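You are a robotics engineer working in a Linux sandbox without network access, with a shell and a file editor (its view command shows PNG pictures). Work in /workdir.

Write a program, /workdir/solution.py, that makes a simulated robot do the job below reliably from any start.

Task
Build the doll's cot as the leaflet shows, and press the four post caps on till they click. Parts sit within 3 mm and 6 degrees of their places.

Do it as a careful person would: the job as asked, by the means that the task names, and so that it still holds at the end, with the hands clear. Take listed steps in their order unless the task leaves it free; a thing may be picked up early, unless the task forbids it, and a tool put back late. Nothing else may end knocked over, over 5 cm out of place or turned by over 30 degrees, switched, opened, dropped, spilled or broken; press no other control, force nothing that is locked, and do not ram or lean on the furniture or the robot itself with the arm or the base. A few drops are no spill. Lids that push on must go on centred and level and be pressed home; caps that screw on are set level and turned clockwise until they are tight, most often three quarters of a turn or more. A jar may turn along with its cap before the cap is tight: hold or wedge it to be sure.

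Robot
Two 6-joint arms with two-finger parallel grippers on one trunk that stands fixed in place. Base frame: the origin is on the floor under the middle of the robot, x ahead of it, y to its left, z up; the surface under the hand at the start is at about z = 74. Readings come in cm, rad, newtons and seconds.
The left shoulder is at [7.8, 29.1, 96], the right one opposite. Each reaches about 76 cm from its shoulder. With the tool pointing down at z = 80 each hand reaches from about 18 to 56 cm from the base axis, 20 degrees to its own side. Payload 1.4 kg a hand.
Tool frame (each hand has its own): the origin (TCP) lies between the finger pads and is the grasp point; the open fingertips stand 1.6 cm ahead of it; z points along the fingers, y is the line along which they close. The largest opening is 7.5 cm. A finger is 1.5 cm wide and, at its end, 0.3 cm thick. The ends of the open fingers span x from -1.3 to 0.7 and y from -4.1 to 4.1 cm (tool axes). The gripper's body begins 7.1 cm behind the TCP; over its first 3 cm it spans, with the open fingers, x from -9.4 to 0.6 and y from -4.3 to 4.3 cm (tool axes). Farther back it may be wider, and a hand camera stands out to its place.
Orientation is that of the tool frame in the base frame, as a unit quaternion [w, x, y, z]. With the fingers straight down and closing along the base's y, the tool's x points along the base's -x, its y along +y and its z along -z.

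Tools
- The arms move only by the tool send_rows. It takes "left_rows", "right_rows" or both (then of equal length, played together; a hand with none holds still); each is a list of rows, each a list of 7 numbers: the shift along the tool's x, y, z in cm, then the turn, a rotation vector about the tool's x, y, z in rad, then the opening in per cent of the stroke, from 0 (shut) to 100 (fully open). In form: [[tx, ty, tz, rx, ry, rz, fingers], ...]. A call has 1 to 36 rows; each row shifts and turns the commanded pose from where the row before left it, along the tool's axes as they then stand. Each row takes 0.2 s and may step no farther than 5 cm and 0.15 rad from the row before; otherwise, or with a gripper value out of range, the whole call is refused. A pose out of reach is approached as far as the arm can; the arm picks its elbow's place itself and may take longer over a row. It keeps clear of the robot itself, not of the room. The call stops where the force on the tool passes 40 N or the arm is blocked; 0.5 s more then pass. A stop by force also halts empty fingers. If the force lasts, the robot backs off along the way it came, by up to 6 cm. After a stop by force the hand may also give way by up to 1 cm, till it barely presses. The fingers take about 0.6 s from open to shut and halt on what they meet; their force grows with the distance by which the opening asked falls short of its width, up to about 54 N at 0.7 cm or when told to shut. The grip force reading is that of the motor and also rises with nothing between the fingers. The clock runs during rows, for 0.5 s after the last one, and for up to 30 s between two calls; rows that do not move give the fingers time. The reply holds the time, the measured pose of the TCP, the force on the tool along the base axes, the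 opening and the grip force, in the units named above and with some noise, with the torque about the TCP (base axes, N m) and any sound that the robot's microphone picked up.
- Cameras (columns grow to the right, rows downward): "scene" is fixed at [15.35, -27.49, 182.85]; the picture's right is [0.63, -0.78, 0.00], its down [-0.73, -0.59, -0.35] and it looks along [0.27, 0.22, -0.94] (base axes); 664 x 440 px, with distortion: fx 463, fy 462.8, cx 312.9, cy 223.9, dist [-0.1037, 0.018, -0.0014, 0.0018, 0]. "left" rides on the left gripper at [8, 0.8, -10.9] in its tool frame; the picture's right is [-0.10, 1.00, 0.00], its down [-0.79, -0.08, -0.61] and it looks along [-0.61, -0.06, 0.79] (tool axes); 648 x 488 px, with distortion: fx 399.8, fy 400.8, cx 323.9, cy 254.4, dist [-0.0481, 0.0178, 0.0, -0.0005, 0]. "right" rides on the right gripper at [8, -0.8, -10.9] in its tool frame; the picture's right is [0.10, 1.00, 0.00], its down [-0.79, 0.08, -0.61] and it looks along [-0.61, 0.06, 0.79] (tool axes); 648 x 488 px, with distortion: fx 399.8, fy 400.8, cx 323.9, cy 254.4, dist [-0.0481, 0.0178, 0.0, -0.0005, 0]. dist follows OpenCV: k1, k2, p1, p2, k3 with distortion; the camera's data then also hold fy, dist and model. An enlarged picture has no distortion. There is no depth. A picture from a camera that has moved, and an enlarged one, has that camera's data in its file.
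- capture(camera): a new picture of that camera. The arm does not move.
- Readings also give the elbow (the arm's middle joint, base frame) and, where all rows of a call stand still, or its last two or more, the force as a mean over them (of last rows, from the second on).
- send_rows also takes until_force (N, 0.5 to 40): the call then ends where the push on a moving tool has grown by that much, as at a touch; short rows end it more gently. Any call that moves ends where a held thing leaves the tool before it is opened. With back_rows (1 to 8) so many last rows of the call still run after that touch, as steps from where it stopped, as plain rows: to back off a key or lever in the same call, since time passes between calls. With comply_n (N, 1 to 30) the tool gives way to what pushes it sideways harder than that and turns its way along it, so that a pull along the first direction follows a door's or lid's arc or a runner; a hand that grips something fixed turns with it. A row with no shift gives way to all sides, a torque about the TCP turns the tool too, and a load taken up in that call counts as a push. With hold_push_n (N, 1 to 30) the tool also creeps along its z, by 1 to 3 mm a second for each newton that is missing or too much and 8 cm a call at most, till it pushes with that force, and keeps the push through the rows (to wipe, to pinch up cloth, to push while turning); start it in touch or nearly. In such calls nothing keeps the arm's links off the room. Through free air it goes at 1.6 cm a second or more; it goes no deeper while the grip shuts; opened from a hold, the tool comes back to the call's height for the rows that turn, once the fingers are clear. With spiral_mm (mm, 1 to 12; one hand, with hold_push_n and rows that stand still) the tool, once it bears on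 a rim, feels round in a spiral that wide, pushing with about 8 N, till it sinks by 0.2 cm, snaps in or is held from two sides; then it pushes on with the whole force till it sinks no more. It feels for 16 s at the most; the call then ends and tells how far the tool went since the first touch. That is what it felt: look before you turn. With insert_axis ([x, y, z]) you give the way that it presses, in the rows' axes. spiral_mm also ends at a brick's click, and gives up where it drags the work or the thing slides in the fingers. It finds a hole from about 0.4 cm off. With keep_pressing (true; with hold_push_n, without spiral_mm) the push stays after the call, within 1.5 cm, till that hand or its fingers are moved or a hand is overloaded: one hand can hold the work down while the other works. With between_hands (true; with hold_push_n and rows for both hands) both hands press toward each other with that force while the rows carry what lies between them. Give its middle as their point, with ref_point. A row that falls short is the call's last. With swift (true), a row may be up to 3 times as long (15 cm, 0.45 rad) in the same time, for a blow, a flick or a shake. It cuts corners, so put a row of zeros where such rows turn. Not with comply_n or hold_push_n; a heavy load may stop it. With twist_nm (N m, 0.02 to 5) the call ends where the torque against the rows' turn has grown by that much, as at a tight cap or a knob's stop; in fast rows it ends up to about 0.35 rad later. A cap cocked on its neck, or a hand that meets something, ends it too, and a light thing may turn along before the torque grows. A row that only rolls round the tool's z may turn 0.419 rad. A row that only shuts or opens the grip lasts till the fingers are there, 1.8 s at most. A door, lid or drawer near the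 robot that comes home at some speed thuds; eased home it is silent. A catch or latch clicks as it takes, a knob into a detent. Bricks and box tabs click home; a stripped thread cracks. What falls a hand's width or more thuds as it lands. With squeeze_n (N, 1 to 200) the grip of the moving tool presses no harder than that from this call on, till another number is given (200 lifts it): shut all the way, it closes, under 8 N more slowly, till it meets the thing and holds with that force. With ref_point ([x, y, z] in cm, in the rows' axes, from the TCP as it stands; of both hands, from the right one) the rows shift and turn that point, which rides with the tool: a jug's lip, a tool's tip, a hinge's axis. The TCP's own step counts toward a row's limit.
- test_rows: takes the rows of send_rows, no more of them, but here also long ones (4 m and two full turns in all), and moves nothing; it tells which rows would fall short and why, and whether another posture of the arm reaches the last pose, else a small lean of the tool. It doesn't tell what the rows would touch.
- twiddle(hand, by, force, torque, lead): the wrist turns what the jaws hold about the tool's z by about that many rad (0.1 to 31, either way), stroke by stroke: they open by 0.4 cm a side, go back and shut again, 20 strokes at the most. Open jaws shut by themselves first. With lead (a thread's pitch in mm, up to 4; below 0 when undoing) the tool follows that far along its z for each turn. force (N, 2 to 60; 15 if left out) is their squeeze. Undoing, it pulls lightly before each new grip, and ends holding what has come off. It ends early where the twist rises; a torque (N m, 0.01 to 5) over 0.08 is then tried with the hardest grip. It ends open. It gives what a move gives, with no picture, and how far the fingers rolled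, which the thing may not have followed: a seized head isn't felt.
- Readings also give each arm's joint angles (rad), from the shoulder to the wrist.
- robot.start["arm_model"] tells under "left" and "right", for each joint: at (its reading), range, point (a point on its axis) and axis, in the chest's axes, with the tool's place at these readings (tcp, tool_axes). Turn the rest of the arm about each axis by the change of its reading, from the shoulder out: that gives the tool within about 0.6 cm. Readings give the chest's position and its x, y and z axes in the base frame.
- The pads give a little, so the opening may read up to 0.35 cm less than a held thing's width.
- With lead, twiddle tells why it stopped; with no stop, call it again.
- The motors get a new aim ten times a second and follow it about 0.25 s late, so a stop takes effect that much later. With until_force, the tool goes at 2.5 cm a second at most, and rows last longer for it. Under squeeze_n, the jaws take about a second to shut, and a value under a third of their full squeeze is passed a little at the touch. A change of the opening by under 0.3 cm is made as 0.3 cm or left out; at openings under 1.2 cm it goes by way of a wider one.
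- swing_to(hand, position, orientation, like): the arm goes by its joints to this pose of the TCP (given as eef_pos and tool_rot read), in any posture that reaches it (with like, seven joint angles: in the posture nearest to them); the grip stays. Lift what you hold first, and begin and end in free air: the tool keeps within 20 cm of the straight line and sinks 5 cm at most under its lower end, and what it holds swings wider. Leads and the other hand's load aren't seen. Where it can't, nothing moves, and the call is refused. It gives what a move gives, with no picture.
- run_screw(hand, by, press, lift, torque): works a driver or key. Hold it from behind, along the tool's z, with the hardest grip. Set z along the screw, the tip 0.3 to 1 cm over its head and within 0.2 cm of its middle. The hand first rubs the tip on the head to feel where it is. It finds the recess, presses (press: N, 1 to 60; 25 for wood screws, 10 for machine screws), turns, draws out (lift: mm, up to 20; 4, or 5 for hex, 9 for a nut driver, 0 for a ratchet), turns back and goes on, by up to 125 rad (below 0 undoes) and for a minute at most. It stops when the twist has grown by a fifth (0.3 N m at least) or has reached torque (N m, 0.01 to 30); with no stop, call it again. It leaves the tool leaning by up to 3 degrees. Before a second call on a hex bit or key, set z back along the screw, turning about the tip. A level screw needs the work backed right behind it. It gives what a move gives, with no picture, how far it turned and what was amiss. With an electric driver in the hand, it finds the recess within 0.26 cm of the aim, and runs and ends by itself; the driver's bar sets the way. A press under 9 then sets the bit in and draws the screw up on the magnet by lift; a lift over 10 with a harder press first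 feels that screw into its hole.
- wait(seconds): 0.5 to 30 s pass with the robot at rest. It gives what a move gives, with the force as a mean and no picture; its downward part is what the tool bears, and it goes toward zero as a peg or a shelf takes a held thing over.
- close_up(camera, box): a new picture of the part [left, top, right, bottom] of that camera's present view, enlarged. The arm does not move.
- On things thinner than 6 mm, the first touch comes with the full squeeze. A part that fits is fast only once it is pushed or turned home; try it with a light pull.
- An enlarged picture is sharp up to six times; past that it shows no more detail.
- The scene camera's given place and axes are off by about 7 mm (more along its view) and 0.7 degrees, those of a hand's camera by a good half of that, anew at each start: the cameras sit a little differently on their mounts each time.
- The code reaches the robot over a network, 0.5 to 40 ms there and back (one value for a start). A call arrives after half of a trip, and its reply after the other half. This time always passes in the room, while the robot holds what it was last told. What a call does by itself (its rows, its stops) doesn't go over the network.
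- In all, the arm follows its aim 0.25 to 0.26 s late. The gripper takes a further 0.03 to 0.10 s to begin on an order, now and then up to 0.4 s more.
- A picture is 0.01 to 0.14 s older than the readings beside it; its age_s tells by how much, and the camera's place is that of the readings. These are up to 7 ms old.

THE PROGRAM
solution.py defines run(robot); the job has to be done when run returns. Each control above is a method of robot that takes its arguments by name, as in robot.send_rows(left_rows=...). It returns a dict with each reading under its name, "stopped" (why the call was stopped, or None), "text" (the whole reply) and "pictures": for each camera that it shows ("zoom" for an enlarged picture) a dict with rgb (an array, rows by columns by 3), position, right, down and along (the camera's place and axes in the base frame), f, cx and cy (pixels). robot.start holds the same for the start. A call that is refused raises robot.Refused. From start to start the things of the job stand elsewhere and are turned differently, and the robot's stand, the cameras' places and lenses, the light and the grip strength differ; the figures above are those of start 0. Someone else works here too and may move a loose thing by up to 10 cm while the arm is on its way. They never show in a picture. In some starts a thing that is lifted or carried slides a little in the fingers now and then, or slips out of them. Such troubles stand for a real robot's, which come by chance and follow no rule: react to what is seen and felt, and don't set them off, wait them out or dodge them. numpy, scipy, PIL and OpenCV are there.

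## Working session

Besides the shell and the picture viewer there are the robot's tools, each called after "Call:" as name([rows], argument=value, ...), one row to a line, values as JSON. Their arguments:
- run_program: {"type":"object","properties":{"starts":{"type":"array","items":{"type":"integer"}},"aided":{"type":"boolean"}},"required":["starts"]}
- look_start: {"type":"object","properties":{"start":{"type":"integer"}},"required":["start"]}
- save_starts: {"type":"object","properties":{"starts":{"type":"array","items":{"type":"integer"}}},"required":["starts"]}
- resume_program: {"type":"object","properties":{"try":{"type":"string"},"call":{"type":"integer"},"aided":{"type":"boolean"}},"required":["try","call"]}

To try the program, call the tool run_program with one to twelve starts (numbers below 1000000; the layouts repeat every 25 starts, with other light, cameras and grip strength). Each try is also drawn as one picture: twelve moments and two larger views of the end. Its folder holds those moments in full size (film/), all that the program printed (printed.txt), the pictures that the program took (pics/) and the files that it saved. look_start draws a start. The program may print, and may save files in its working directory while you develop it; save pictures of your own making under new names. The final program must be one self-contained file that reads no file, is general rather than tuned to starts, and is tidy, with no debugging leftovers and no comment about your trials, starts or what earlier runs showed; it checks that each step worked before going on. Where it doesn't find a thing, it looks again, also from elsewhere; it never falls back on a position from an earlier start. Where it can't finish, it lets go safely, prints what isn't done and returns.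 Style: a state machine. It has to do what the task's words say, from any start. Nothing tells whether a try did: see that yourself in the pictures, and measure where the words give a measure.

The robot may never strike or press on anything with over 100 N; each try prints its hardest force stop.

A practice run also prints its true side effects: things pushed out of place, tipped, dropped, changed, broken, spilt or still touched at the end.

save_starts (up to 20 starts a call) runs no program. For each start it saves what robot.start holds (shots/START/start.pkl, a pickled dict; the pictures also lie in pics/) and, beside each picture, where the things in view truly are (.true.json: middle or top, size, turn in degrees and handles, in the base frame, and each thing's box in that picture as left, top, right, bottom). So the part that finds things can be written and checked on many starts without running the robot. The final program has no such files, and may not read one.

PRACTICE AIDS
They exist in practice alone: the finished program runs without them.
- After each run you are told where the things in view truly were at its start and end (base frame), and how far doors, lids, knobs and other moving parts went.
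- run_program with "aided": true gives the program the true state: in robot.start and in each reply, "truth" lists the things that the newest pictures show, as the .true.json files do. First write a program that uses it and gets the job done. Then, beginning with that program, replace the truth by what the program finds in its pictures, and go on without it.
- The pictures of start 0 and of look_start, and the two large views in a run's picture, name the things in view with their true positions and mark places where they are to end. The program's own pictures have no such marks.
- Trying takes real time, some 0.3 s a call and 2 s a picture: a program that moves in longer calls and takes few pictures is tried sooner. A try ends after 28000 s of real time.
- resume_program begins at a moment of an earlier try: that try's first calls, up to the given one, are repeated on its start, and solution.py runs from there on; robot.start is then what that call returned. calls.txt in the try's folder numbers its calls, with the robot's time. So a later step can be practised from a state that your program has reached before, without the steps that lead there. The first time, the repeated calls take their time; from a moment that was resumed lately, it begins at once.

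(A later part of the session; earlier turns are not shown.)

```bash
cd /workdir && python3 tools/brief.py runs/029_start1{17,20,22,23,31,35,39} | sed 's/ ok n[0-9]* s[0-9.]* z[-0-9.]*//; s/0\././g' | grep -v "spindle p\S* c\S* P-1\S* H\S* T(.\{10,16\})$" | grep -v "cap p\S* c\S* P\S* \(H\S* \)*snap H\S*$" | cut -c1-260
```

```text
# runs/029_start117

50 r slat p.55 c4.7... P-.74/.69 S-.85/-.76 C-.84/-.76 H-.12 T(.1,-.0,.0,0)
95 r slat p.15 c1.4. P-.79/.62 S-.86/-.84 C-.85/-.82 H-.10 T(.0,-.1,.0,0)
136 r slat p.55 c4.8. P-.98/.51 S-.79/-.79 C-.83/-.82 H-.12 T(.1,-.1,.0,0)
175 l adboard p.90 c2..... P-.65/-.12 S-1.29/-1.18 C-1.40/-1.28 H-.15 T(-.0,-.0,-.0,0) ok n74 s1.0 z-.01 T(-.0,-.0,-.0,0)
246 r otboard p.80 c5.6.. P-.29/.22 C-.28/.24. P-.19/.41 C-.15/.46.. P-.58/-.08 S-1.21/-1.22 C-1.79/-.97 H-.20 T(.0,.0,.0,0)
341 r spindle p.45 c2.1. P-.29. P-1.30 H-.09 T(-.0,-.0,-.1,0)
608 r spindle p.45 c2.3. P-.18. P-1.24 H-.02 T(.0,-.1,-.1,0)
704 r op rail p.15 c2.2.. P-1.84 H-.02 T(-.0,-.1,.0,0)
746 r op rail p.00 c1.9. P-1.50 H-.05 T(.1,.0,.0,0)
783 r ost cap p.68 c4.4. snap P-1.24 H-.12
899 r ost cap p.00 c2.9. P-1.03 H.09 H.04 snap H-.08 END 936
# runs/029_start120

48 r ost cap p.00 c2.2 set (-.0,-.1,-.01)
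71 r frame p.00 c2.8 set (.0,.1,.00)
91 r slat p.60 c7.2... P-.26/1.07 C-.18/1.13.. P-.26/.98 C-.17/1.04. P-.85/.48 S-.89/-.73 C-.83/-.68 H-.18 T(-.0,.2,.0,0)
171 r slat p.84 c6.7 heldnone49.. P-.18/1.13 C-.12/1.21... P-.58/.62 S-.84/-.76 C-.81/-.69 H-.11 T(-.0,-.0,.0,0)
253 r slat p.55 c4.6... P-.73/.60 S-.82/-.76 C-.78/-.74 H-.06 T(-.1,.1,.0,0)
305 r otboard p1.05 c15.7..... P-.85/-.29 S-1.36/-1.34 C-1.28/-1.26 H-.17 T(-.0,.1,.0,0)
383 l adboard p.70 c2.6.... P-.10/.41 C.02/.54.. P-1.10/-.66 S-1.31/-1.16 C-1.29/-1.09 H-.14 T(-.0,.0,-.0,0)
476 l spindle p.90 c3.. P-.48 H.64 H-.49 T(.1,-.1,-.1,0)
514 r spindle p.60 c2.2 desc(-.4,-.3,-.5). P-1.24 H-.04 T(.0,-.0,-.1,0)
557 l spindle p.75 c2.5. P-.43... P-1.33 H-.10 T(.0,-.1,-.1,0)
706 r spindle p.75 c2.6 !722 the hand is held up at the spindle!
819 r spindle p.75 c2.9 desc(.0,-.6,-.0). P-.07... P-1.11 H.07 T(.0,.0,-.1,0)
885 r op rail p.45 c2.2. P-2.11 H.04 T(.1,-.1,.0,0)
923 r op rail p.30 c1.8... P-.07... P-1.78 H.01 T(.1,-.0,.0,0)
1122 r ost cap p.15 c3.4... snap P-1.15 H-.07 END 1172
# runs/029_start122

49 r frame p.00 c2.7 set (.3,-.5,-.00)
69 r slat p.55 c5.1.. P-.98/.33 S-.85/-.85 C-.83/-.84 H-.12 T(.0,-.0,.0,0)
114 r slat p.75 c2.3. P-.56/.72 S-.81/-.78 C-.82/-.81 H-.12 T(.0,.0,.0,0)
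151 r slat p.55 c5.7.. P-.58/.75 S-.80/-.77 C-.84/-.81 H-.11 T(-.0,.1,.0,0)
198 l adboard p1.15 c3.8.... P-.40/.06 S-.51/-.24 C-.20/.13... P-.47/.03 S-.51/-.29 C-.26/.03. P-.47/.09 S-.57/-.32 C-.30/-.02. P-.54/-.11 S-.66/-.39 C-.05/-.06... P-.26/.34 C-.14/.49. P-.31/.22 C-.10/.47. P-.33/.29 C-.15/.5... P-.94/-.48 S-1.26/-1.14 C-1.05/-
425 r otboard p.40 c2.4... P-.57/-.08 S-1.19/-.99 C-1.22/-.96 H-.10 T(-.0,-.1,.0,0)
526 r spindle p.30 c1.8... P-.31... P-.3... P-1.33 H-.11 T(.1,-.1,-.1,0)
619 r spindle p.15 c1.7 desc(.0,.5,.1).. P-.27. P-1.29 H-.05 T(.1,-.0,-.1,0)
673 r spindle p.30 c1.7. P-.3.. P-1.33 H-.13 T(-.0,.0,-.1,0)
894 r op rail p.15 c1.8.. P-1.85 H-.10 T(.1,-.0,.0,0)
937 r op rail p.15 c1.7.. P-1.47 H-.05 T(.0,.0,.0,0)
1028 r ost cap p.30 c3.6 !1037 the right arm fell short!
1109 r ost cap p.00 c2.6. P-1.17 H-.03 H-.11 snap H-.26 END 1146
# runs/029_start123

47 r frame p.00 c2.7 set (.1,.4,-.00)
69 r slat p.55 c4.5... P-.95/.42 S-.88/-.83 C-.82/-.79 H-.12 T(.0,.1,.0,0)
118 r slat p.75 c3.2. P-.48/.72 S-.86/-.78 heldnone39 C-.81/-.70 H-.08 T(-.1,-.1,.0,0)
161 r slat p.55 c4.5... P-1.02/.47 S-.84/-.82 C-.84/-.82 H-.13 T(-.1,-.1,.0,0)
210 l adboard p.55 c11.9 HAND225 p.9... P-.74/-.27 S-1.09/-.96 C-1.08/-.92 H-.10 T(-.0,-.1,-.0,0)
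287 l otboard p.55 c1.7..... P-.78/-.27 S-1.58/-1.48 C-1.58/-1.47 H-.22 T(-.1,.1,.0,0)
412 r spindle p.60 c2.7 desc(.4,.1,.5).. P-1.38 H-.11 T(-.0,.0,-.1,0)
494 r spindle p.75 c2.5... P-.12.. P-.15... P-.14. P-1.16 H-.03 T(-.0,.0,-.1,0)
681 r spindle p.75 c2.5 desc(.3,.4,.5).. P-.3... P-1.24 H-.07 T(.0,-.1,-.1,0)
798 r op rail p.75 c5.2.. P-1.35 H-.11 T(-.1,-.1,.0,0)
842 r op rail p.30 c2.1. P-1.70 H.02 T(-.0,-.1,.0,0)
933 r ost cap p.75 c5.0 desc(.4,.5,.2). P-.3.. P-.26... P-.29. P-.3... P-.28... P-.27... P-.26... P-.31... P-1.20 H-.10 H-.25 snap H-.46
1190 r ost cap p.15 c3.4.. P-1.13 H.01 snap H-.18 END 1232
# runs/029_start131

48 r ost cap p.60 c1.2 set (-.1,.3,-.01)
73 r slat p.55 c6.6. P-.28/1.03 C-.23/1.07. P-1.03/.47 S-.87/-.84 C-.83/-.81 H-.16 T(.0,.1,.0,0)
124 r slat p.15 c1.3.. P-.89/.52 S-.84/-.74 C-.78/-.63 H-.13 T(-.1,.0,.0,0)
167 r slat p.55 c4.3.. P-.87/.52 S-.81/-.80 C-.79/-.76 H-.09 T(-.0,-.0,.0,0)
211 l adboard p.55 c1.8.... P-.95/-.50 S-1.30/-1.15 C-1.23/-1.04 H-.14 T(.0,.0,-.0,0)
273 r otboard p.40 c2.4.. P-.47/-.02 S-1.01/-.96 C-1.03/-.98 H-.09 T(.1,.1,.0,0) ok n76 s.99 z-.04 T(.1,.1,.0,0)
372 r spindle p.45 c2.6 desc(.0,-.5,-.5)... P-1.30 H-.10 T(-.0,.1,-.1,0)
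572 r spindle p.15 c1.5 desc(-.2,-.5,.1)... P-1.24 H-.02 T(.1,.1,-.1,0)
707 r op rail p.45 c2.5... P-.2... P-.22. P-.11. P-.25... P-.12. P-.14... P-1.56 H-.05 T(-.0,.0,.0,0)
867 r op rail p.00 c2.1... P-2.05 H.02 T(.0,.0,.0,0)
913 r ost cap p.00 c3.2. P-.25. snap P-1.25 H-.17
966 l ost cap p.75 c4.1. snap P-1.37 H-.24
1049 l ost cap p.30 c3.5. P-1.19 H-.06 H-.14 snap H-.31 END 1088
# runs/029_start135

50 r slat p.90 c.4 drag(.6,-.4,.01)
66 r ost cap p.45 c1.8 set (.1,.0,-.01)
90 r frame p.45 c4.7 set (.1,.3,.01)
112 r slat p.90 c5.3 desc(-.1,-.2,-.6) drag(.3,-.3,-.06)
128 r slat p.60 c2.3 set (.0,-.4,.01)
151 r slat p.55 c4.4... P-.77/.61 S-.76/-.66 C-.74/-.65 H-.04 T(.1,-.1,.0,0)
202 r slat p.84 c2.7 desc(.7,-.0,.3).. P-.92/.44 S-.71/-.68 C-.72/-.69 H-.06 T(.1,-.1,.0,0)
251 r slat p.55 c5... P-.88/.56 S-.82/-.73 C-.80/-.71 H-.02 T(-.0,.0,.0,0)
298 l adboard p.95 c2.8..... P-.56/-.06 S-1.22/-1.13 C-1.04/-.94 H-.12 T(-.0,-.1,-.0,0)
371 l otboard p.40 c2.4..... P-.07/.50 C-.05/.51... P-.05/.49 C-.03/.52... P-.07/.53 C-.03/.57.. P-.62/-.13 S-1.14/-.96 C-1.14/-.93 H-.11 T(.1,.0,.0,0)
526 l spindle p.75 c2.6... P-.12.. P-1.17 H-.00 T(.0,-.0,-.1,0)
776 l spindle p.30 c1.7. P-.06... P-.07. P-.07... P-1.09 H.12 H.08 T(-.0,.1,-.1,0)
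878 l spindle p.15 c1.7... P-1.08 H.12 H.10 T(-.0,.0,-.1,0)
960 r op rail p.75 c3.3. P-1.35 H-.13 T(.0,.0,.0,0)
997 r op rail p.30 c2.2. P-1.72 H.01 T(-.0,-.0,.0,0)
1038 r ost cap p.68 c4.4... P-.43. P-.73 H-.14 snap H-.30
1202 l ost cap p.15 c4.. P-1.10 H.01 snap H-.13 END 1246
# runs/029_start139

50 l ost cap p.00 c1.6 set (-.1,.1,.00)
74 r frame p.65 c5.2 set (-.2,-.1,-.00)
99 r slat p.55 c5.6... P-.83/.50 S-.74/-.68 C-.58/-.54 H.04 T(.0,.1,.0,0)
158 r slat p.75 c2.1. P-.93/.46 S-.83/-.77 C-.80/-.75 H-.09 T(.1,.0,.0,0)
197 r slat p.55 c4.3. P-.31/1.03 C-.19/1.1.. P-.82/.57 S-.86/-.76 C-.82/-.72 H-.08 T(.1,-.1,.0,0)
256 l otboard p.45 c1.3.... P-.45/.04 S-1.07/-.98 C-1.07/-.96 H-.11 T(.1,-.0,.0,0)
322 l adboard p.90 c1.7.... P-.38/.12 C-.34/.19.. P-1.05/-.59 S-1.62/-1.64 C-1.60/-1.60 H-.32 T(.0,-.1,-.0,0)
538 l spindle p.45 c2.7... P-1.17 H.06 T(.0,-.1,-.1,0) ok n116 s.96 z.06 T(.0,-.1,-.1,0)
595 l spindle p.00 c1.5. P-1.06 H.14 H.09 T(-.1,-.0,-.1,0)
672 l spindle p.15 c1.4... P-1.12 H.11 H.05 T(-.1,.0,-.1,0)
719 l spindle p.15 c1.6... P-1.01 H.19 H.12 H.05 T(-.1,-.0,-.1,0)
770 r op rail p.75 c2.8 !801 the frame is out of sight!.. P-1.54 H-.07 T(-.1,.0,.0,0)
832 r op rail p.45 c5.6... P-.13.. P-.08... P-.13.. P-.17... P-.09... P-.16... P-.16. P-.08.. P-.1.. P-.04 !1055 the top rail does not go in!... P-.07... P-.14... P-.17.. P-.13. P-.12. P-.07. P-.13... P-.09... P-.13. P-.11 !1252 the top rail does not go in! se
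1265 r op rail p.75 c7.5. P-.27... P-.29. P-1.53 H-.19 T(-.0,.0,.0,0)
1433 r ost cap p.75 c3.6. snap P-1.03 H.04
1472 r ost cap p.15 c3.5. P-.92 H.12 snap H-.04 END 1510
```

```bash
cd /workdir && wc -l src/*.py && cat src/m_job.py
```

```text
   172 src/a_geom.py
    79 src/b_solid.py
   206 src/c_parts.py
   239 src/d_pic.py
   126 src/e_calib.py
   172 src/f_arm.py
   300 src/g_sight.py
    83 src/h_route.py
   225 src/i_plan.py
   304 src/j_planner.py
   106 src/l_moves.py
   527 src/m_job.py
  2539 total


# ---------------------------------------------------------------- the job

SURVEY = {"left": (-0.9, -0.6, -0.3, 0.0, 0.3), "right": (0.9, 0.55, 0.2, -0.1, -0.4, -0.7)}  # headings
CALIBRATION_VIEWS = 4
MOST_SETBACKS, MOST_SECONDS = 9, 3000  # for one part, and for the job
FRAME_WEIGHT, DRAG_PUSH = 4.0, 2.5
PECKS = [(0, 0), (0, 0), (0.1, 0.05), (-0.1, -0.05), (0.05, -0.1), (-0.05, 0.1), (0.2, 0.1), (-0.2, -0.1), (0.1, -0.2), (-0.1, 0.2)]


class Job:
    """The state machine: each state does one step and returns the next state."""

    def __init__(self, robot):
        self.link, self.calibration = Link(robot), Calibration()
        self.arms = {hand: Arm(self.link, self.calibration, hand) for hand in SIDE}
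        self.sight = Sight(self.link, self.calibration)
        self.mover, self.planner, self.frame = Mover(self.arms, self.sight), Planner(self.arms, self.sight), self.sight.frame
        self.errand, self.searches, self.views = None, 0, []
        self.askew, self.watched, self.surveyed = np.eye(4), False, False
        self.loose_caps, self.silent_caps = [], 0

    def step(self, state):
        try:
            return state()
        except (Trouble, np.linalg.LinAlgError) as trouble:
            print(f"Setback: {trouble}.")
            dbg("TROUBLE", trouble)
            self.planner.setbacks += 1
            return self.give_up if self.planner.setbacks > MOST_SETBACKS else self.recover

    @property
    def held(self):
        return next((thing for thing in self.sight.kit if isinstance(thing.parent, Arm)), None)

    # ---- finding the kit

    def survey(self):
        """Each hand looks over its side of the table."""
        for arm in self.arms.values():
            arm.find_aim()
            self.mover.rest(arm)
        self.views = []
        for hand, arm in self.arms.items():
            own = []
            for i, heading in enumerate(SURVEY[hand]):
                heading += 0.1 * self.planner.setbacks * (-1) ** self.planner.setbacks
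                self.mover.go(arm, fan_pose(hand, heading, *((26, 105, 0.3) if i % 2 else (20, 100, 0.0))))
                own.append(self.sight.look(arm))
            self.mover.rest(arm)
            self.sight.learn_mount(own)
            self.views += own
        if not self.sight.take_stock(self.views):
            raise Trouble("the frame is not in sight")
        return self.calibrate

    def calibrate(self):
        """Each hand looks at the frame from several sides, which tells how the hand truly lies."""
        for hand, arm in self.arms.items():
            poses = self.mover.free_viewpoints(arm, apply(self.frame.pose, (0, 0, 6)), 12.0 if not self.sight.missing() else OVERHEAD)
            postures, taken = arm.solve(poses), [view.q for view in self.views if view.hand == hand]
            for _ in range(CALIBRATION_VIEWS):
                novelty = np.linalg.norm((postures[:, None] - taken) * [1, 1, 1, 1, 1, 0.5], axis=2).min(1)
                self.mover.go(arm, poses[novelty.argmax()])
                taken.append(arm.q)
                self.views.append(self.sight.look(arm))
                self.sight.sight_frame(self.views[-1], wide=True)
            self.mover.rest(arm)
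        self.sight.take_stock(self.views)
        self.views, self.surveyed, self.planner.setbacks = [], True, 0
        return self.choose

    def search(self):
        """Looks over the table again, each time from other places, till nothing is missing."""
        self.searches += 1
        middle = np.array([45, -12, TABLE]) if self.frame.place is None else self.frame.pose[:3, 3]
        spots = [middle + (x, y, 0) for x, y in ((0, 0), (14, 0), (-14, 0), (8, 22), (-10, 22), (12, -24), (-12, -24), (0, -42))]
        for spot in spots:
            arm = self.arms["left" if spot[1] > (-1) ** self.searches * 12 else "right"]
            self.mover.rest(self.mover.other(arm))
            poses = self.mover.free_viewpoints(arm, spot)
            self.mover.visit(arm, poses, self.planner.dice.random(len(poses)))
            view = self.sight.look(arm)
            if self.sight.sight_frame(view, wide=True) or self.frame.place is not None:
                for thing in self.sight.missing():
                    self.sight.find(thing, [view])
            if not self.sight.missing():
                break
        return self.choose

    # ---- choosing and fetching

    def choose(self):
        if self.loose_caps:
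            return self.press_cap
        if not self.planner.open_steps():
            return self.finish
        if self.link.readings["t"] > MOST_SECONDS or self.frame.place is None and self.searches >= 3:
            return self.give_up
        if self.frame.place is None or self.sight.missing() and self.searches < 2:
            return self.search
        self.errand, self.askew, self.watched = self.planner.next_errand(self.held), np.eye(4), False
        if self.errand is None:
            self.searches = min(self.searches, 1)
            raise Trouble("there is no way to go on")
        return self.onward() if self.held else self.approach

    def onward(self):
        return self.hand_over if self.errand.sequel else self.carry if self.errand.slot else self.set_down

    def sighted(self, view, thing, wide=True):
        """Looks for a thing in a view, and at the frame if that is in it too."""
        was = thing.root.place
        if thing.root is self.frame:
            return self.sight.sight_frame(view, wide=True)
        self.sight.sight_frame(view)
        fit = self.sight.sight_loose(view, thing.root, wide)
        if not fit:
            thing.root.place = was
        return fit

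    def seek(self, arm, thing, near):
        """Looks for a thing from above, from up to three places; and once more at it if it turns up elsewhere."""
        for _ in range(2):
            was, others = thing.pose, [other for other in self.planner.standing() if other.root is not thing.root]
            if not any(self.sighted(view, thing) for view in self.mover.lookouts(arm, apply(was, (0, 0, min(thing.kind.height / 2, 6))), near, others)):
                self.lose(thing.root)
            if not differs(was, thing.pose, 2.5, 0.4):
                return
            near = thing.pose @ inv(was) @ near

    def approach(self):
        """Goes to the thing and looks at it on the way and from close by."""
        errand = self.errand
        arm, thing, was = errand.arm, errand.thing, (errand.thing.pose, self.frame.pose)

        def moved_meanwhile():
            return differs(was[0], thing.pose, 1.5, 0.2) or differs(was[1], self.frame.pose, 1.0, 0.1)

        self.mover.rest(self.mover.other(arm))
        self.mover.rise(arm)
        arm.set_opening(errand.width + 2 * errand.spare)
        self.seek(arm, thing, thing.pose @ errand.grasp)
        if not moved_meanwhile():
            self.mover.go(arm, lifted(thing.pose @ errand.grasp, errand.lift))
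            if not self.sighted(self.sight.look(arm), thing, wide=False) and in_view(arm.hand, arm.pose, apply(thing.pose, (0, 0, thing.kind.height / 2))):
                self.seek(arm, thing, arm.pose)
        dbg("change", to_vec(inv(was[0]) @ thing.pose))
        return self.choose if moved_meanwhile() else self.drag if isinstance(errand, Drag) else self.grip

    def descend(self, goal):
        arm, lift = self.errand.arm, self.errand.lift
        if differs(arm.pose, lifted(goal, lift), 2.0, 0.2):
            self.mover.go(arm, lifted(goal, lift))
        arm.glide(lifted(goal, lift - 1.0))
        arm.settle(lifted(goal, lift - 1.0), within=0.25, tries=2)
        arm.glide(lifted(goal, 0.4), speed=0.9)
        dbg("descent", arm.miss(lifted(goal, 0.4), (0, 0, 0), 6))
        if differs(arm.pose, goal, 1.3, 0.15):
            raise Trouble(f"the hand is held up over the {self.errand.thing.kind.name}")

    def shut(self, errand, goal, spread):
        """Shuts the fingers on the thing, and from then on knows it as held."""
        arm, thing = errand.arm, errand.thing
        arm.settle(goal, within=0.12, tries=3)
        arm.settle(goal, within=0.25, tries=3)
        dbg("grasp miss", arm.miss(goal, (0, 0, 0), 6))
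        if differs(arm.pose, goal, 0.42, 0.1):
            raise Trouble(f"the hand is held up at the {thing.kind.name}")
        arm.set_opening(errand.width + 0.3)
        arm.set_opening(0)
        dbg("opening", arm.opening, errand.width)
        if not -0.45 < arm.opening - errand.width < 0.3:
            raise Trouble(f"the fingers missed the {thing.kind.name}")
        thing.place, thing.parent = from_vec(to_vec(inv(arm.pose) @ goal) * [1, 0, 1, 0, 1, 0]) @ inv(errand.grasp), arm
        self.calibration.put_held(thing.place, spread)
        self.planner.filled = {slot: part for slot, part in self.planner.filled.items() if part is not thing}

    def grip(self):
        errand = self.errand
        arm, goal = errand.arm, errand.thing.pose @ errand.grasp
        self.descend(goal)
        self.shut(errand, goal, IN_HAND)
        if errand.thing is self.frame:
            arm.effort = np.array([0, 0, FRAME_WEIGHT]), apply(self.frame.place, (0, 0, 5))
        arm.glide(lifted(arm.pose, errand.lift), free=False)
        self.draw_out(arm, 0.3)
        return self.onward()

    def draw_out(self, arm, gap):
        """Lifts a hand till it and its load are clear of what they were in."""
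        for _ in range(5):
            if gaps(arm.pose, self.mover.balls(arm), self.sight.known(but=self.mover.load(arm)))[0] < gap:
                arm.glide(lifted(arm.pose, 2.5), free=False)

    def drag(self):
        """Hooks the shut fingers over the far edge of a flat part and draws it along."""
        errand = self.errand
        arm, part, start = errand.arm, errand.thing, errand.thing.pose @ errand.grasp
        self.descend(start)
        arm.effort = np.array([0, 0, -DRAG_PUSH]), FINGERTIPS.mean(0)
        arm.glide(start, free=False)
        touched = arm.pose
        dbg("touch", arm.miss(start, (0, 0, 1.6), 6), arm.reading("ft_force"))
        arm.glide(errand.target @ errand.grasp, speed=0.8, free=False)
        dbg("drawn", arm.miss(errand.target @ errand.grasp, (0, 0, 1.6), 6), arm.reading("ft_force"))
        part.place = moved(part.place, (arm.pose - touched)[:3, 3] * [1, 1, 0])
        arm.relax()
        arm.glide(raised(arm.pose, errand.lift), free=False)
        self.seek(arm, part, arm.pose)
        dbg("dragged", to_vec(inv(errand.target) @ part.pose))
        return self.choose

    def let_go(self, arm, thing, place, parent=None):
        arm.relax()
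        arm.set_opening(arm.opening + 2 * RELEASE + 0.1)
        thing.place, thing.parent = place, parent

    def set_down(self):
        """Lays a part, or stands the frame, on the table."""
        errand = self.errand
        arm, thing = errand.arm, errand.thing
        above = lifted(errand.target @ inv(thing.place), errand.lift)
        if thing is self.frame:
            arm.glide(above, speed=1.0, free=False)
        else:
            self.mover.travel(arm, above)
            self.sight.sight_held(self.sight.look(arm), thing)
        arm.glide(lifted(errand.target @ inv(thing.place), 0.5), speed=1.0, free=False)
        arm.effort = NO_FORCE
        arm.glide(raised(errand.target, -0.15) @ inv(thing.place), free=False)
        self.let_go(arm, thing, flat(*thing.pose[:2, 3], TABLE, yaw_of(thing.pose)))
        if thing is self.frame:
            self.calibration.put_frame(thing.place, FRAME_MOVED / 4)
        arm.glide(lifted(arm.pose, errand.lift))
        self.seek(arm, thing, arm.pose)
        dbg("set down", to_vec(inv(errand.target) @ thing.pose))
        return self.choose

    def hand_over(self):
        """The other hand takes the board over in the air."""
        giver, board, sequel = self.errand.arm, self.errand.thing, self.errand.sequel
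        taker = sequel.arm
        self.mover.rest(taker)
        self.mover.travel(giver, self.errand.target @ inv(board.place))
        taker.set_opening(4.0)
        goal = board.pose @ sequel.grasp
        self.mover.go(taker, goal @ shift(z=-BACK_OFF))
        try:
            taker.glide(goal, speed=1.0)
            self.shut(sequel, goal, SLID * 0.6)
            self.errand = sequel
        finally:
            spare = self.mover.other(board.parent)
            spare.set_opening(4.0)
            spare.glide(spare.pose @ shift(z=-BACK_OFF))
        self.mover.rest(giver)
        return self.carry

    # ---- setting a part in

    def aim_at(self, height):
        """The tool's pose that has the held part so high above its place."""
        return raised(self.frame.pose @ self.errand.target @ self.askew, height) @ inv(self.errand.thing.place)

    def height(self, point=(0, 0, 0)):
        """How high a point of the held part's foot is above its place."""
        return apply(inv(self.frame.pose @ self.errand.target) @ self.errand.thing.pose, point)[..., 2]

    def carry(self):
        """Looks at the frame, and brings the part over its slot."""
        arm, part, was = self.errand.arm, self.errand.thing, self.frame.pose
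        self.mover.rest(self.mover.other(arm))
        self.seek(arm, self.frame, self.aim_at(0))
        if differs(was, self.frame.pose, 1.0, 0.1):
            return self.choose
        if part.kind not in BOARDS:
            self.sight.sight_held(self.sight.look(arm), part)
        if part.kind in DIPS:
            self.cock(0, 0)
        self.mover.go(arm, self.aim_at(self.errand.slot.entries[0] + 1.5))
        self.watched = part.kind in BOARDS
        if self.watched:
            self.mover.watch(self.mover.other(arm), part)
        self.sight_both()
        if differs(was, self.frame.pose, 1.0, 0.1):
            return self.choose
        return self.dip if part.kind in DIPS else self.enter

    def cock(self, x, y):
        way = DIPS[self.errand.thing.kind]
        self.askew = way.cocked(self.errand.grasp, x, way.inset + y, way.roll)

    def sight_both(self):
        """Looks at the frame and the held part; with the other hand too for a board, which stands edgewise to its own camera."""
        arm, part = self.errand.arm, self.errand.thing
        views = [self.sight.look(eye) for eye in [self.mover.other(arm)] * self.watched + [arm]]
        frame_seen = any([self.sight.sight_frame(view, wide=view is views[0]) for view in views])
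        part_seen = any(self.sight.sight_held(view, part) for view in (views[:1] if part.kind in BOARDS else views[::-1]))
        if not (frame_seen and part_seen):
            if self.watched:
                raise Trouble(f"the {(part if frame_seen else self.frame).kind.name} is out of sight")
            self.watched = True
            self.mover.watch(self.mover.other(arm), part)
            self.sight_both()

    def foot(self):
        """The point of the tool that is steered, and how much a turn counts."""
        part = self.errand.thing
        return part.place[:3, 3], max(6.0, part.kind.half.max())

    def align(self, height):
        """Brings the held part to rest so high above its place, by sight."""
        arm = self.errand.arm
        for _ in range(3):
            for stop in np.arange(height, self.height() - self.askew[2, 3] - 0.3, 0.5)[::-1]:
                arm.creep(self.aim_at(stop), *self.foot())
            arm.settle(self.aim_at(height), *self.foot(), 0.07)
            before = arm.miss(self.aim_at(height), *self.foot())
            self.sight_both()
            dbg("miss", before, "seen", arm.miss(self.aim_at(height), *self.foot()))
            if norm(arm.miss(self.aim_at(height), *self.foot())[:2]) < 0.1:
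                break

    def touch_down(self, entry):
        self.align(entry + 0.5)
        for stop in (0.3, 0.1, -0.15):
            self.errand.arm.creep(self.aim_at(entry + stop), *self.foot())

    def back_out(self, entry):
        arm = self.errand.arm
        arm.relax()
        arm.glide(raised(arm.pose, entry + 1.2 + self.askew[2, 3] - self.height()), free=False)
        self.calibration.doubt(self.calibration.FRAME, FRAME_NUDGED)
        self.sight_both()

    def enter(self):
        """Lowers the part onto its opening; where it does not sink in, lifts it and tries close by."""
        arm, part, entry = self.errand.arm, self.errand.thing, self.errand.slot.entries[0]
        self.link.heard = ""
        for x, y in PECKS:
            self.askew = shift(x, y)
            self.touch_down(entry)
            arm.glide(raised(arm.pose, -0.5), free=False)
            arm.press((0, 0, -4), self.foot()[0])
            dbg("  press", self.height() - entry)
            if self.height() < entry - (0.8 if part.kind is RAIL else 0.45):
                return self.seat
            self.back_out(entry)
        raise Trouble(f"the {part.kind.name} does not go in")

    def dip(self):
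        """Dips one end of a slat or board into its guide, then sways the other end down into the guide opposite."""
        arm, part, (top, entry) = self.errand.arm, self.errand.thing, self.errand.slot.entries
        way = DIPS[part.kind]
        corners = way.corners(self.errand.grasp)
        if part.kind in BOARDS:
            self.align(top + 0.6)
        for x, y in PECKS:
            self.cock(x, y)
            self.touch_down(entry)
            arm.press((0, 0, -2.5), apply(part.place, corners[0]))
            dbg("  press", self.height(corners) - entry)
            if self.height(corners[0]) < entry - 0.38:
                path = []
                for depth, *sway in way.sway:
                    self.askew = way.cocked(self.errand.grasp, x, *sway)
                    path.append(self.aim_at(entry + depth))
                arm.follow(arm.solve(np.array(path)), still=1, free=False)
                arm.press((0, 0, -2), apply(part.place, corners[1]))
                dbg("  swayed", self.height(corners) - entry)
            arm.relax()
            self.calibration.doubt(self.calibration.FRAME, FRAME_NUDGED)
            self.sight_both()
            depths = self.height(corners) - entry
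            dbg("  corners", depths)
            if depths.max() < -0.3:
                return self.seat
            if part.kind in BOARDS and abs(depths).min() < 0.3:
                self.learn_touch(corners[abs(depths).argmin()])
            self.back_out(entry)
        raise Trouble(f"the {part.kind.name} does not go in")

    def learn_touch(self, corner):
        """A corner of the board rests on a post, which tells its height better than a picture does."""
        calibration, arm = self.calibration, self.errand.arm
        calibration.learn_touch(lambda x: apply(calibration.tool(arm.hand, arm.q, x) @ calibration.held(x), corner)[2] - TABLE - POST_TOP, 0.05)
        self.errand.thing.place, self.frame.place = calibration.held(), calibration.frame()

    def seat(self):
        """Pushes the part home, a cap till it clicks, and lets go."""
        errand = self.errand
        arm, part = errand.arm, errand.thing
        self.askew = np.eye(4)
        arm.glide(self.aim_at(0), speed=0.8, free=False)
        dbg("  down", self.height())
        for _ in range(0 if self.height() > 1.3 else 6 if part.kind is CAP else 3):
            arm.press((0, 0, -4.5), self.foot()[0])
            dbg("  home", self.height(), arm.reading("ft_force"), self.link.heard)
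            if self.clicked() if part.kind is CAP else self.height() < 0.1:
                break
        if self.height() > (1.3 if part.kind is CAP else 0.4):
            self.back_out(errand.slot.entries[-1])
            raise Trouble(f"the {part.kind.name} sticks")
        self.let_go(arm, part, errand.target, self.frame)
        self.planner.filled[errand.slot] = part
        if part.kind is CAP and not self.clicked():
            self.loose_caps.append(errand)
        arm.glide(raised(arm.pose, 3.0))
        return self.go_on if part.kind is CAP and self.clicked() else self.check

    def go_on(self):
        self.planner.setbacks = 0
        return self.choose

    def clicked(self):
        return "snap" in self.link.heard or "click" in self.link.heard

    def press_cap(self):
        """Presses on a cap that has not clicked yet, with the tips of the shut fingers."""
        self.errand = errand = self.loose_caps[0]
        arm, top = errand.arm, apply(errand.thing.pose, (0, 0, CAP.height))
        goal = errand.thing.pose @ errand.grasp
        tips = apply(goal, FINGERTIPS)
        goal = moved(goal, top - np.r_[tips.mean(0)[:2], tips[:, 2].min()])
        self.mover.rest(self.mover.other(arm))
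        self.mover.travel(arm, raised(goal, errand.lift))
        arm.set_opening(0)
        self.descend(goal)
        arm.settle(raised(goal, 0.1), FINGERTIPS.mean(0))
        self.link.heard = ""
        for _ in range(7):
            if not self.clicked():
                arm.press((0, 0, -4.5), FINGERTIPS.mean(0))
                dbg("  tip", arm.miss(goal, FINGERTIPS.mean(0), 6), arm.reading("ft_force"))
        arm.relax()
        arm.glide(raised(arm.pose, errand.lift))
        self.silent_caps += not self.clicked()
        self.loose_caps.remove(errand)
        return self.choose

    def looks_at(self, part):
        """Views of a part in the frame: from where a hand is, then from above."""
        arm = self.errand.arm
        yield self.sight.look(self.mover.other(arm) if self.watched else arm)
        self.mover.rest(self.mover.other(arm))
        yield from self.mover.lookouts(arm, apply(part.pose, (0, 0, part.kind.height / 2)), arm.pose)

    def check(self):
        """Looks whether the part sits in its place. If two views show it askew, or show that it is not there, the slot is open again."""
        errand, part = self.errand, self.errand.thing
        self.calibration.doubt(self.calibration.FRAME, FRAME_NUDGED)
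        askew, empty = [], 0
        for view in self.looks_at(part):
            if self.sight.sight_frame(view):
                fit, other = (self.sight.fit_placed(view, part, free) for free in (False, True))
                dbg("placed", fit.count, round(fit.share, 2), fit.x, truth_error(self.sight, part), round(fit.colour, 2), "other", other.hits, fit.hits, other.x)
                proud = other.good(25, 0.6, 0.0) and other.hits > 1.25 * fit.hits and (other.pose - part.pose)[2, 3] > 0.2
                if proud or fit.good(25, 0.6, 0.0) and fit.x[2] > 0.3:
                    askew.append(other.pose)
                elif fit.good(25, 0.55, 0.0):
                    break
                empty += fit.count >= 25 and max(fit.colour, other.colour) < 0.25
            if len(askew) == 2 or empty == 3:
                del self.planner.filled[errand.slot]
                self.loose_caps = [loose for loose in self.loose_caps if loose is not errand]
                if len(askew) < 2:
                    self.lose(part)
                part.place = inv(self.frame.pose) @ askew[-1]
                raise Trouble(f"the {part.kind.name} sits askew")
        return self.go_on

    # ---- setbacks and the end

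    def lose(self, thing):
        thing.place, thing.parent, self.searches = None, None, 0
        raise Trouble(f"the {thing.kind.name} is gone")

    def recover(self):
        """Takes stock of what the hands still hold, and draws them back."""
        if self.errand:
            self.errand.arm.failures.append(self.errand.arm.q)
        for arm in self.arms.values():
            thing = next(iter(self.mover.load(arm)), None)
            if thing and arm.opening < GRASPS[thing.kind].widths[0] - 0.35:
                dbg("LOST", thing.kind.name, thing.pose[:3, 3])
                thing.place, thing.parent, self.searches, thing = None, None, 0, None
            if thing is self.frame:
                self.errand.target = flat(*thing.pose[:2, 3], TABLE, yaw_of(thing.pose))
                return self.set_down
            arm.relax()
            if not thing and arm.grip == 0:
                arm.set_opening(arm.opening + 1.2)
            self.draw_out(arm, 1.0)
        return self.choose if self.surveyed else self.survey

    def park(self):
        for arm in self.arms.values():
            self.mover.rest(arm)

    def finish(self):
        self.park()
        print("The cot is built." if not self.silent_caps else f"Not done: {self.silent_caps} of the caps did not click.")

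    def lay_down(self):
        self.errand = self.held and self.planner.relay(self.held)
        if self.errand:
            self.set_down()

    def give_up(self):
        """Lays down what is held, draws the hands back and says what is left to do."""
        for action in (self.lay_down, self.park):
            try:
                action()
            except Trouble as trouble:
                print(f"Setback: {trouble}.")
        left = [f"{len(self.planner.open_slots(step))} {' or '.join(kind.name for kind in step[0].kinds)}" for step in self.planner.open_steps()]
        left += [f"the click of {len(self.loose_caps) + self.silent_caps} post cap"] * bool(self.loose_caps or self.silent_caps)
        print("Not done:", ", ".join(left or ["drawing the hands back"]))


def run(robot):
    job = Job(robot)
    state = job.survey
    while state:
        state = job.step(state)
```

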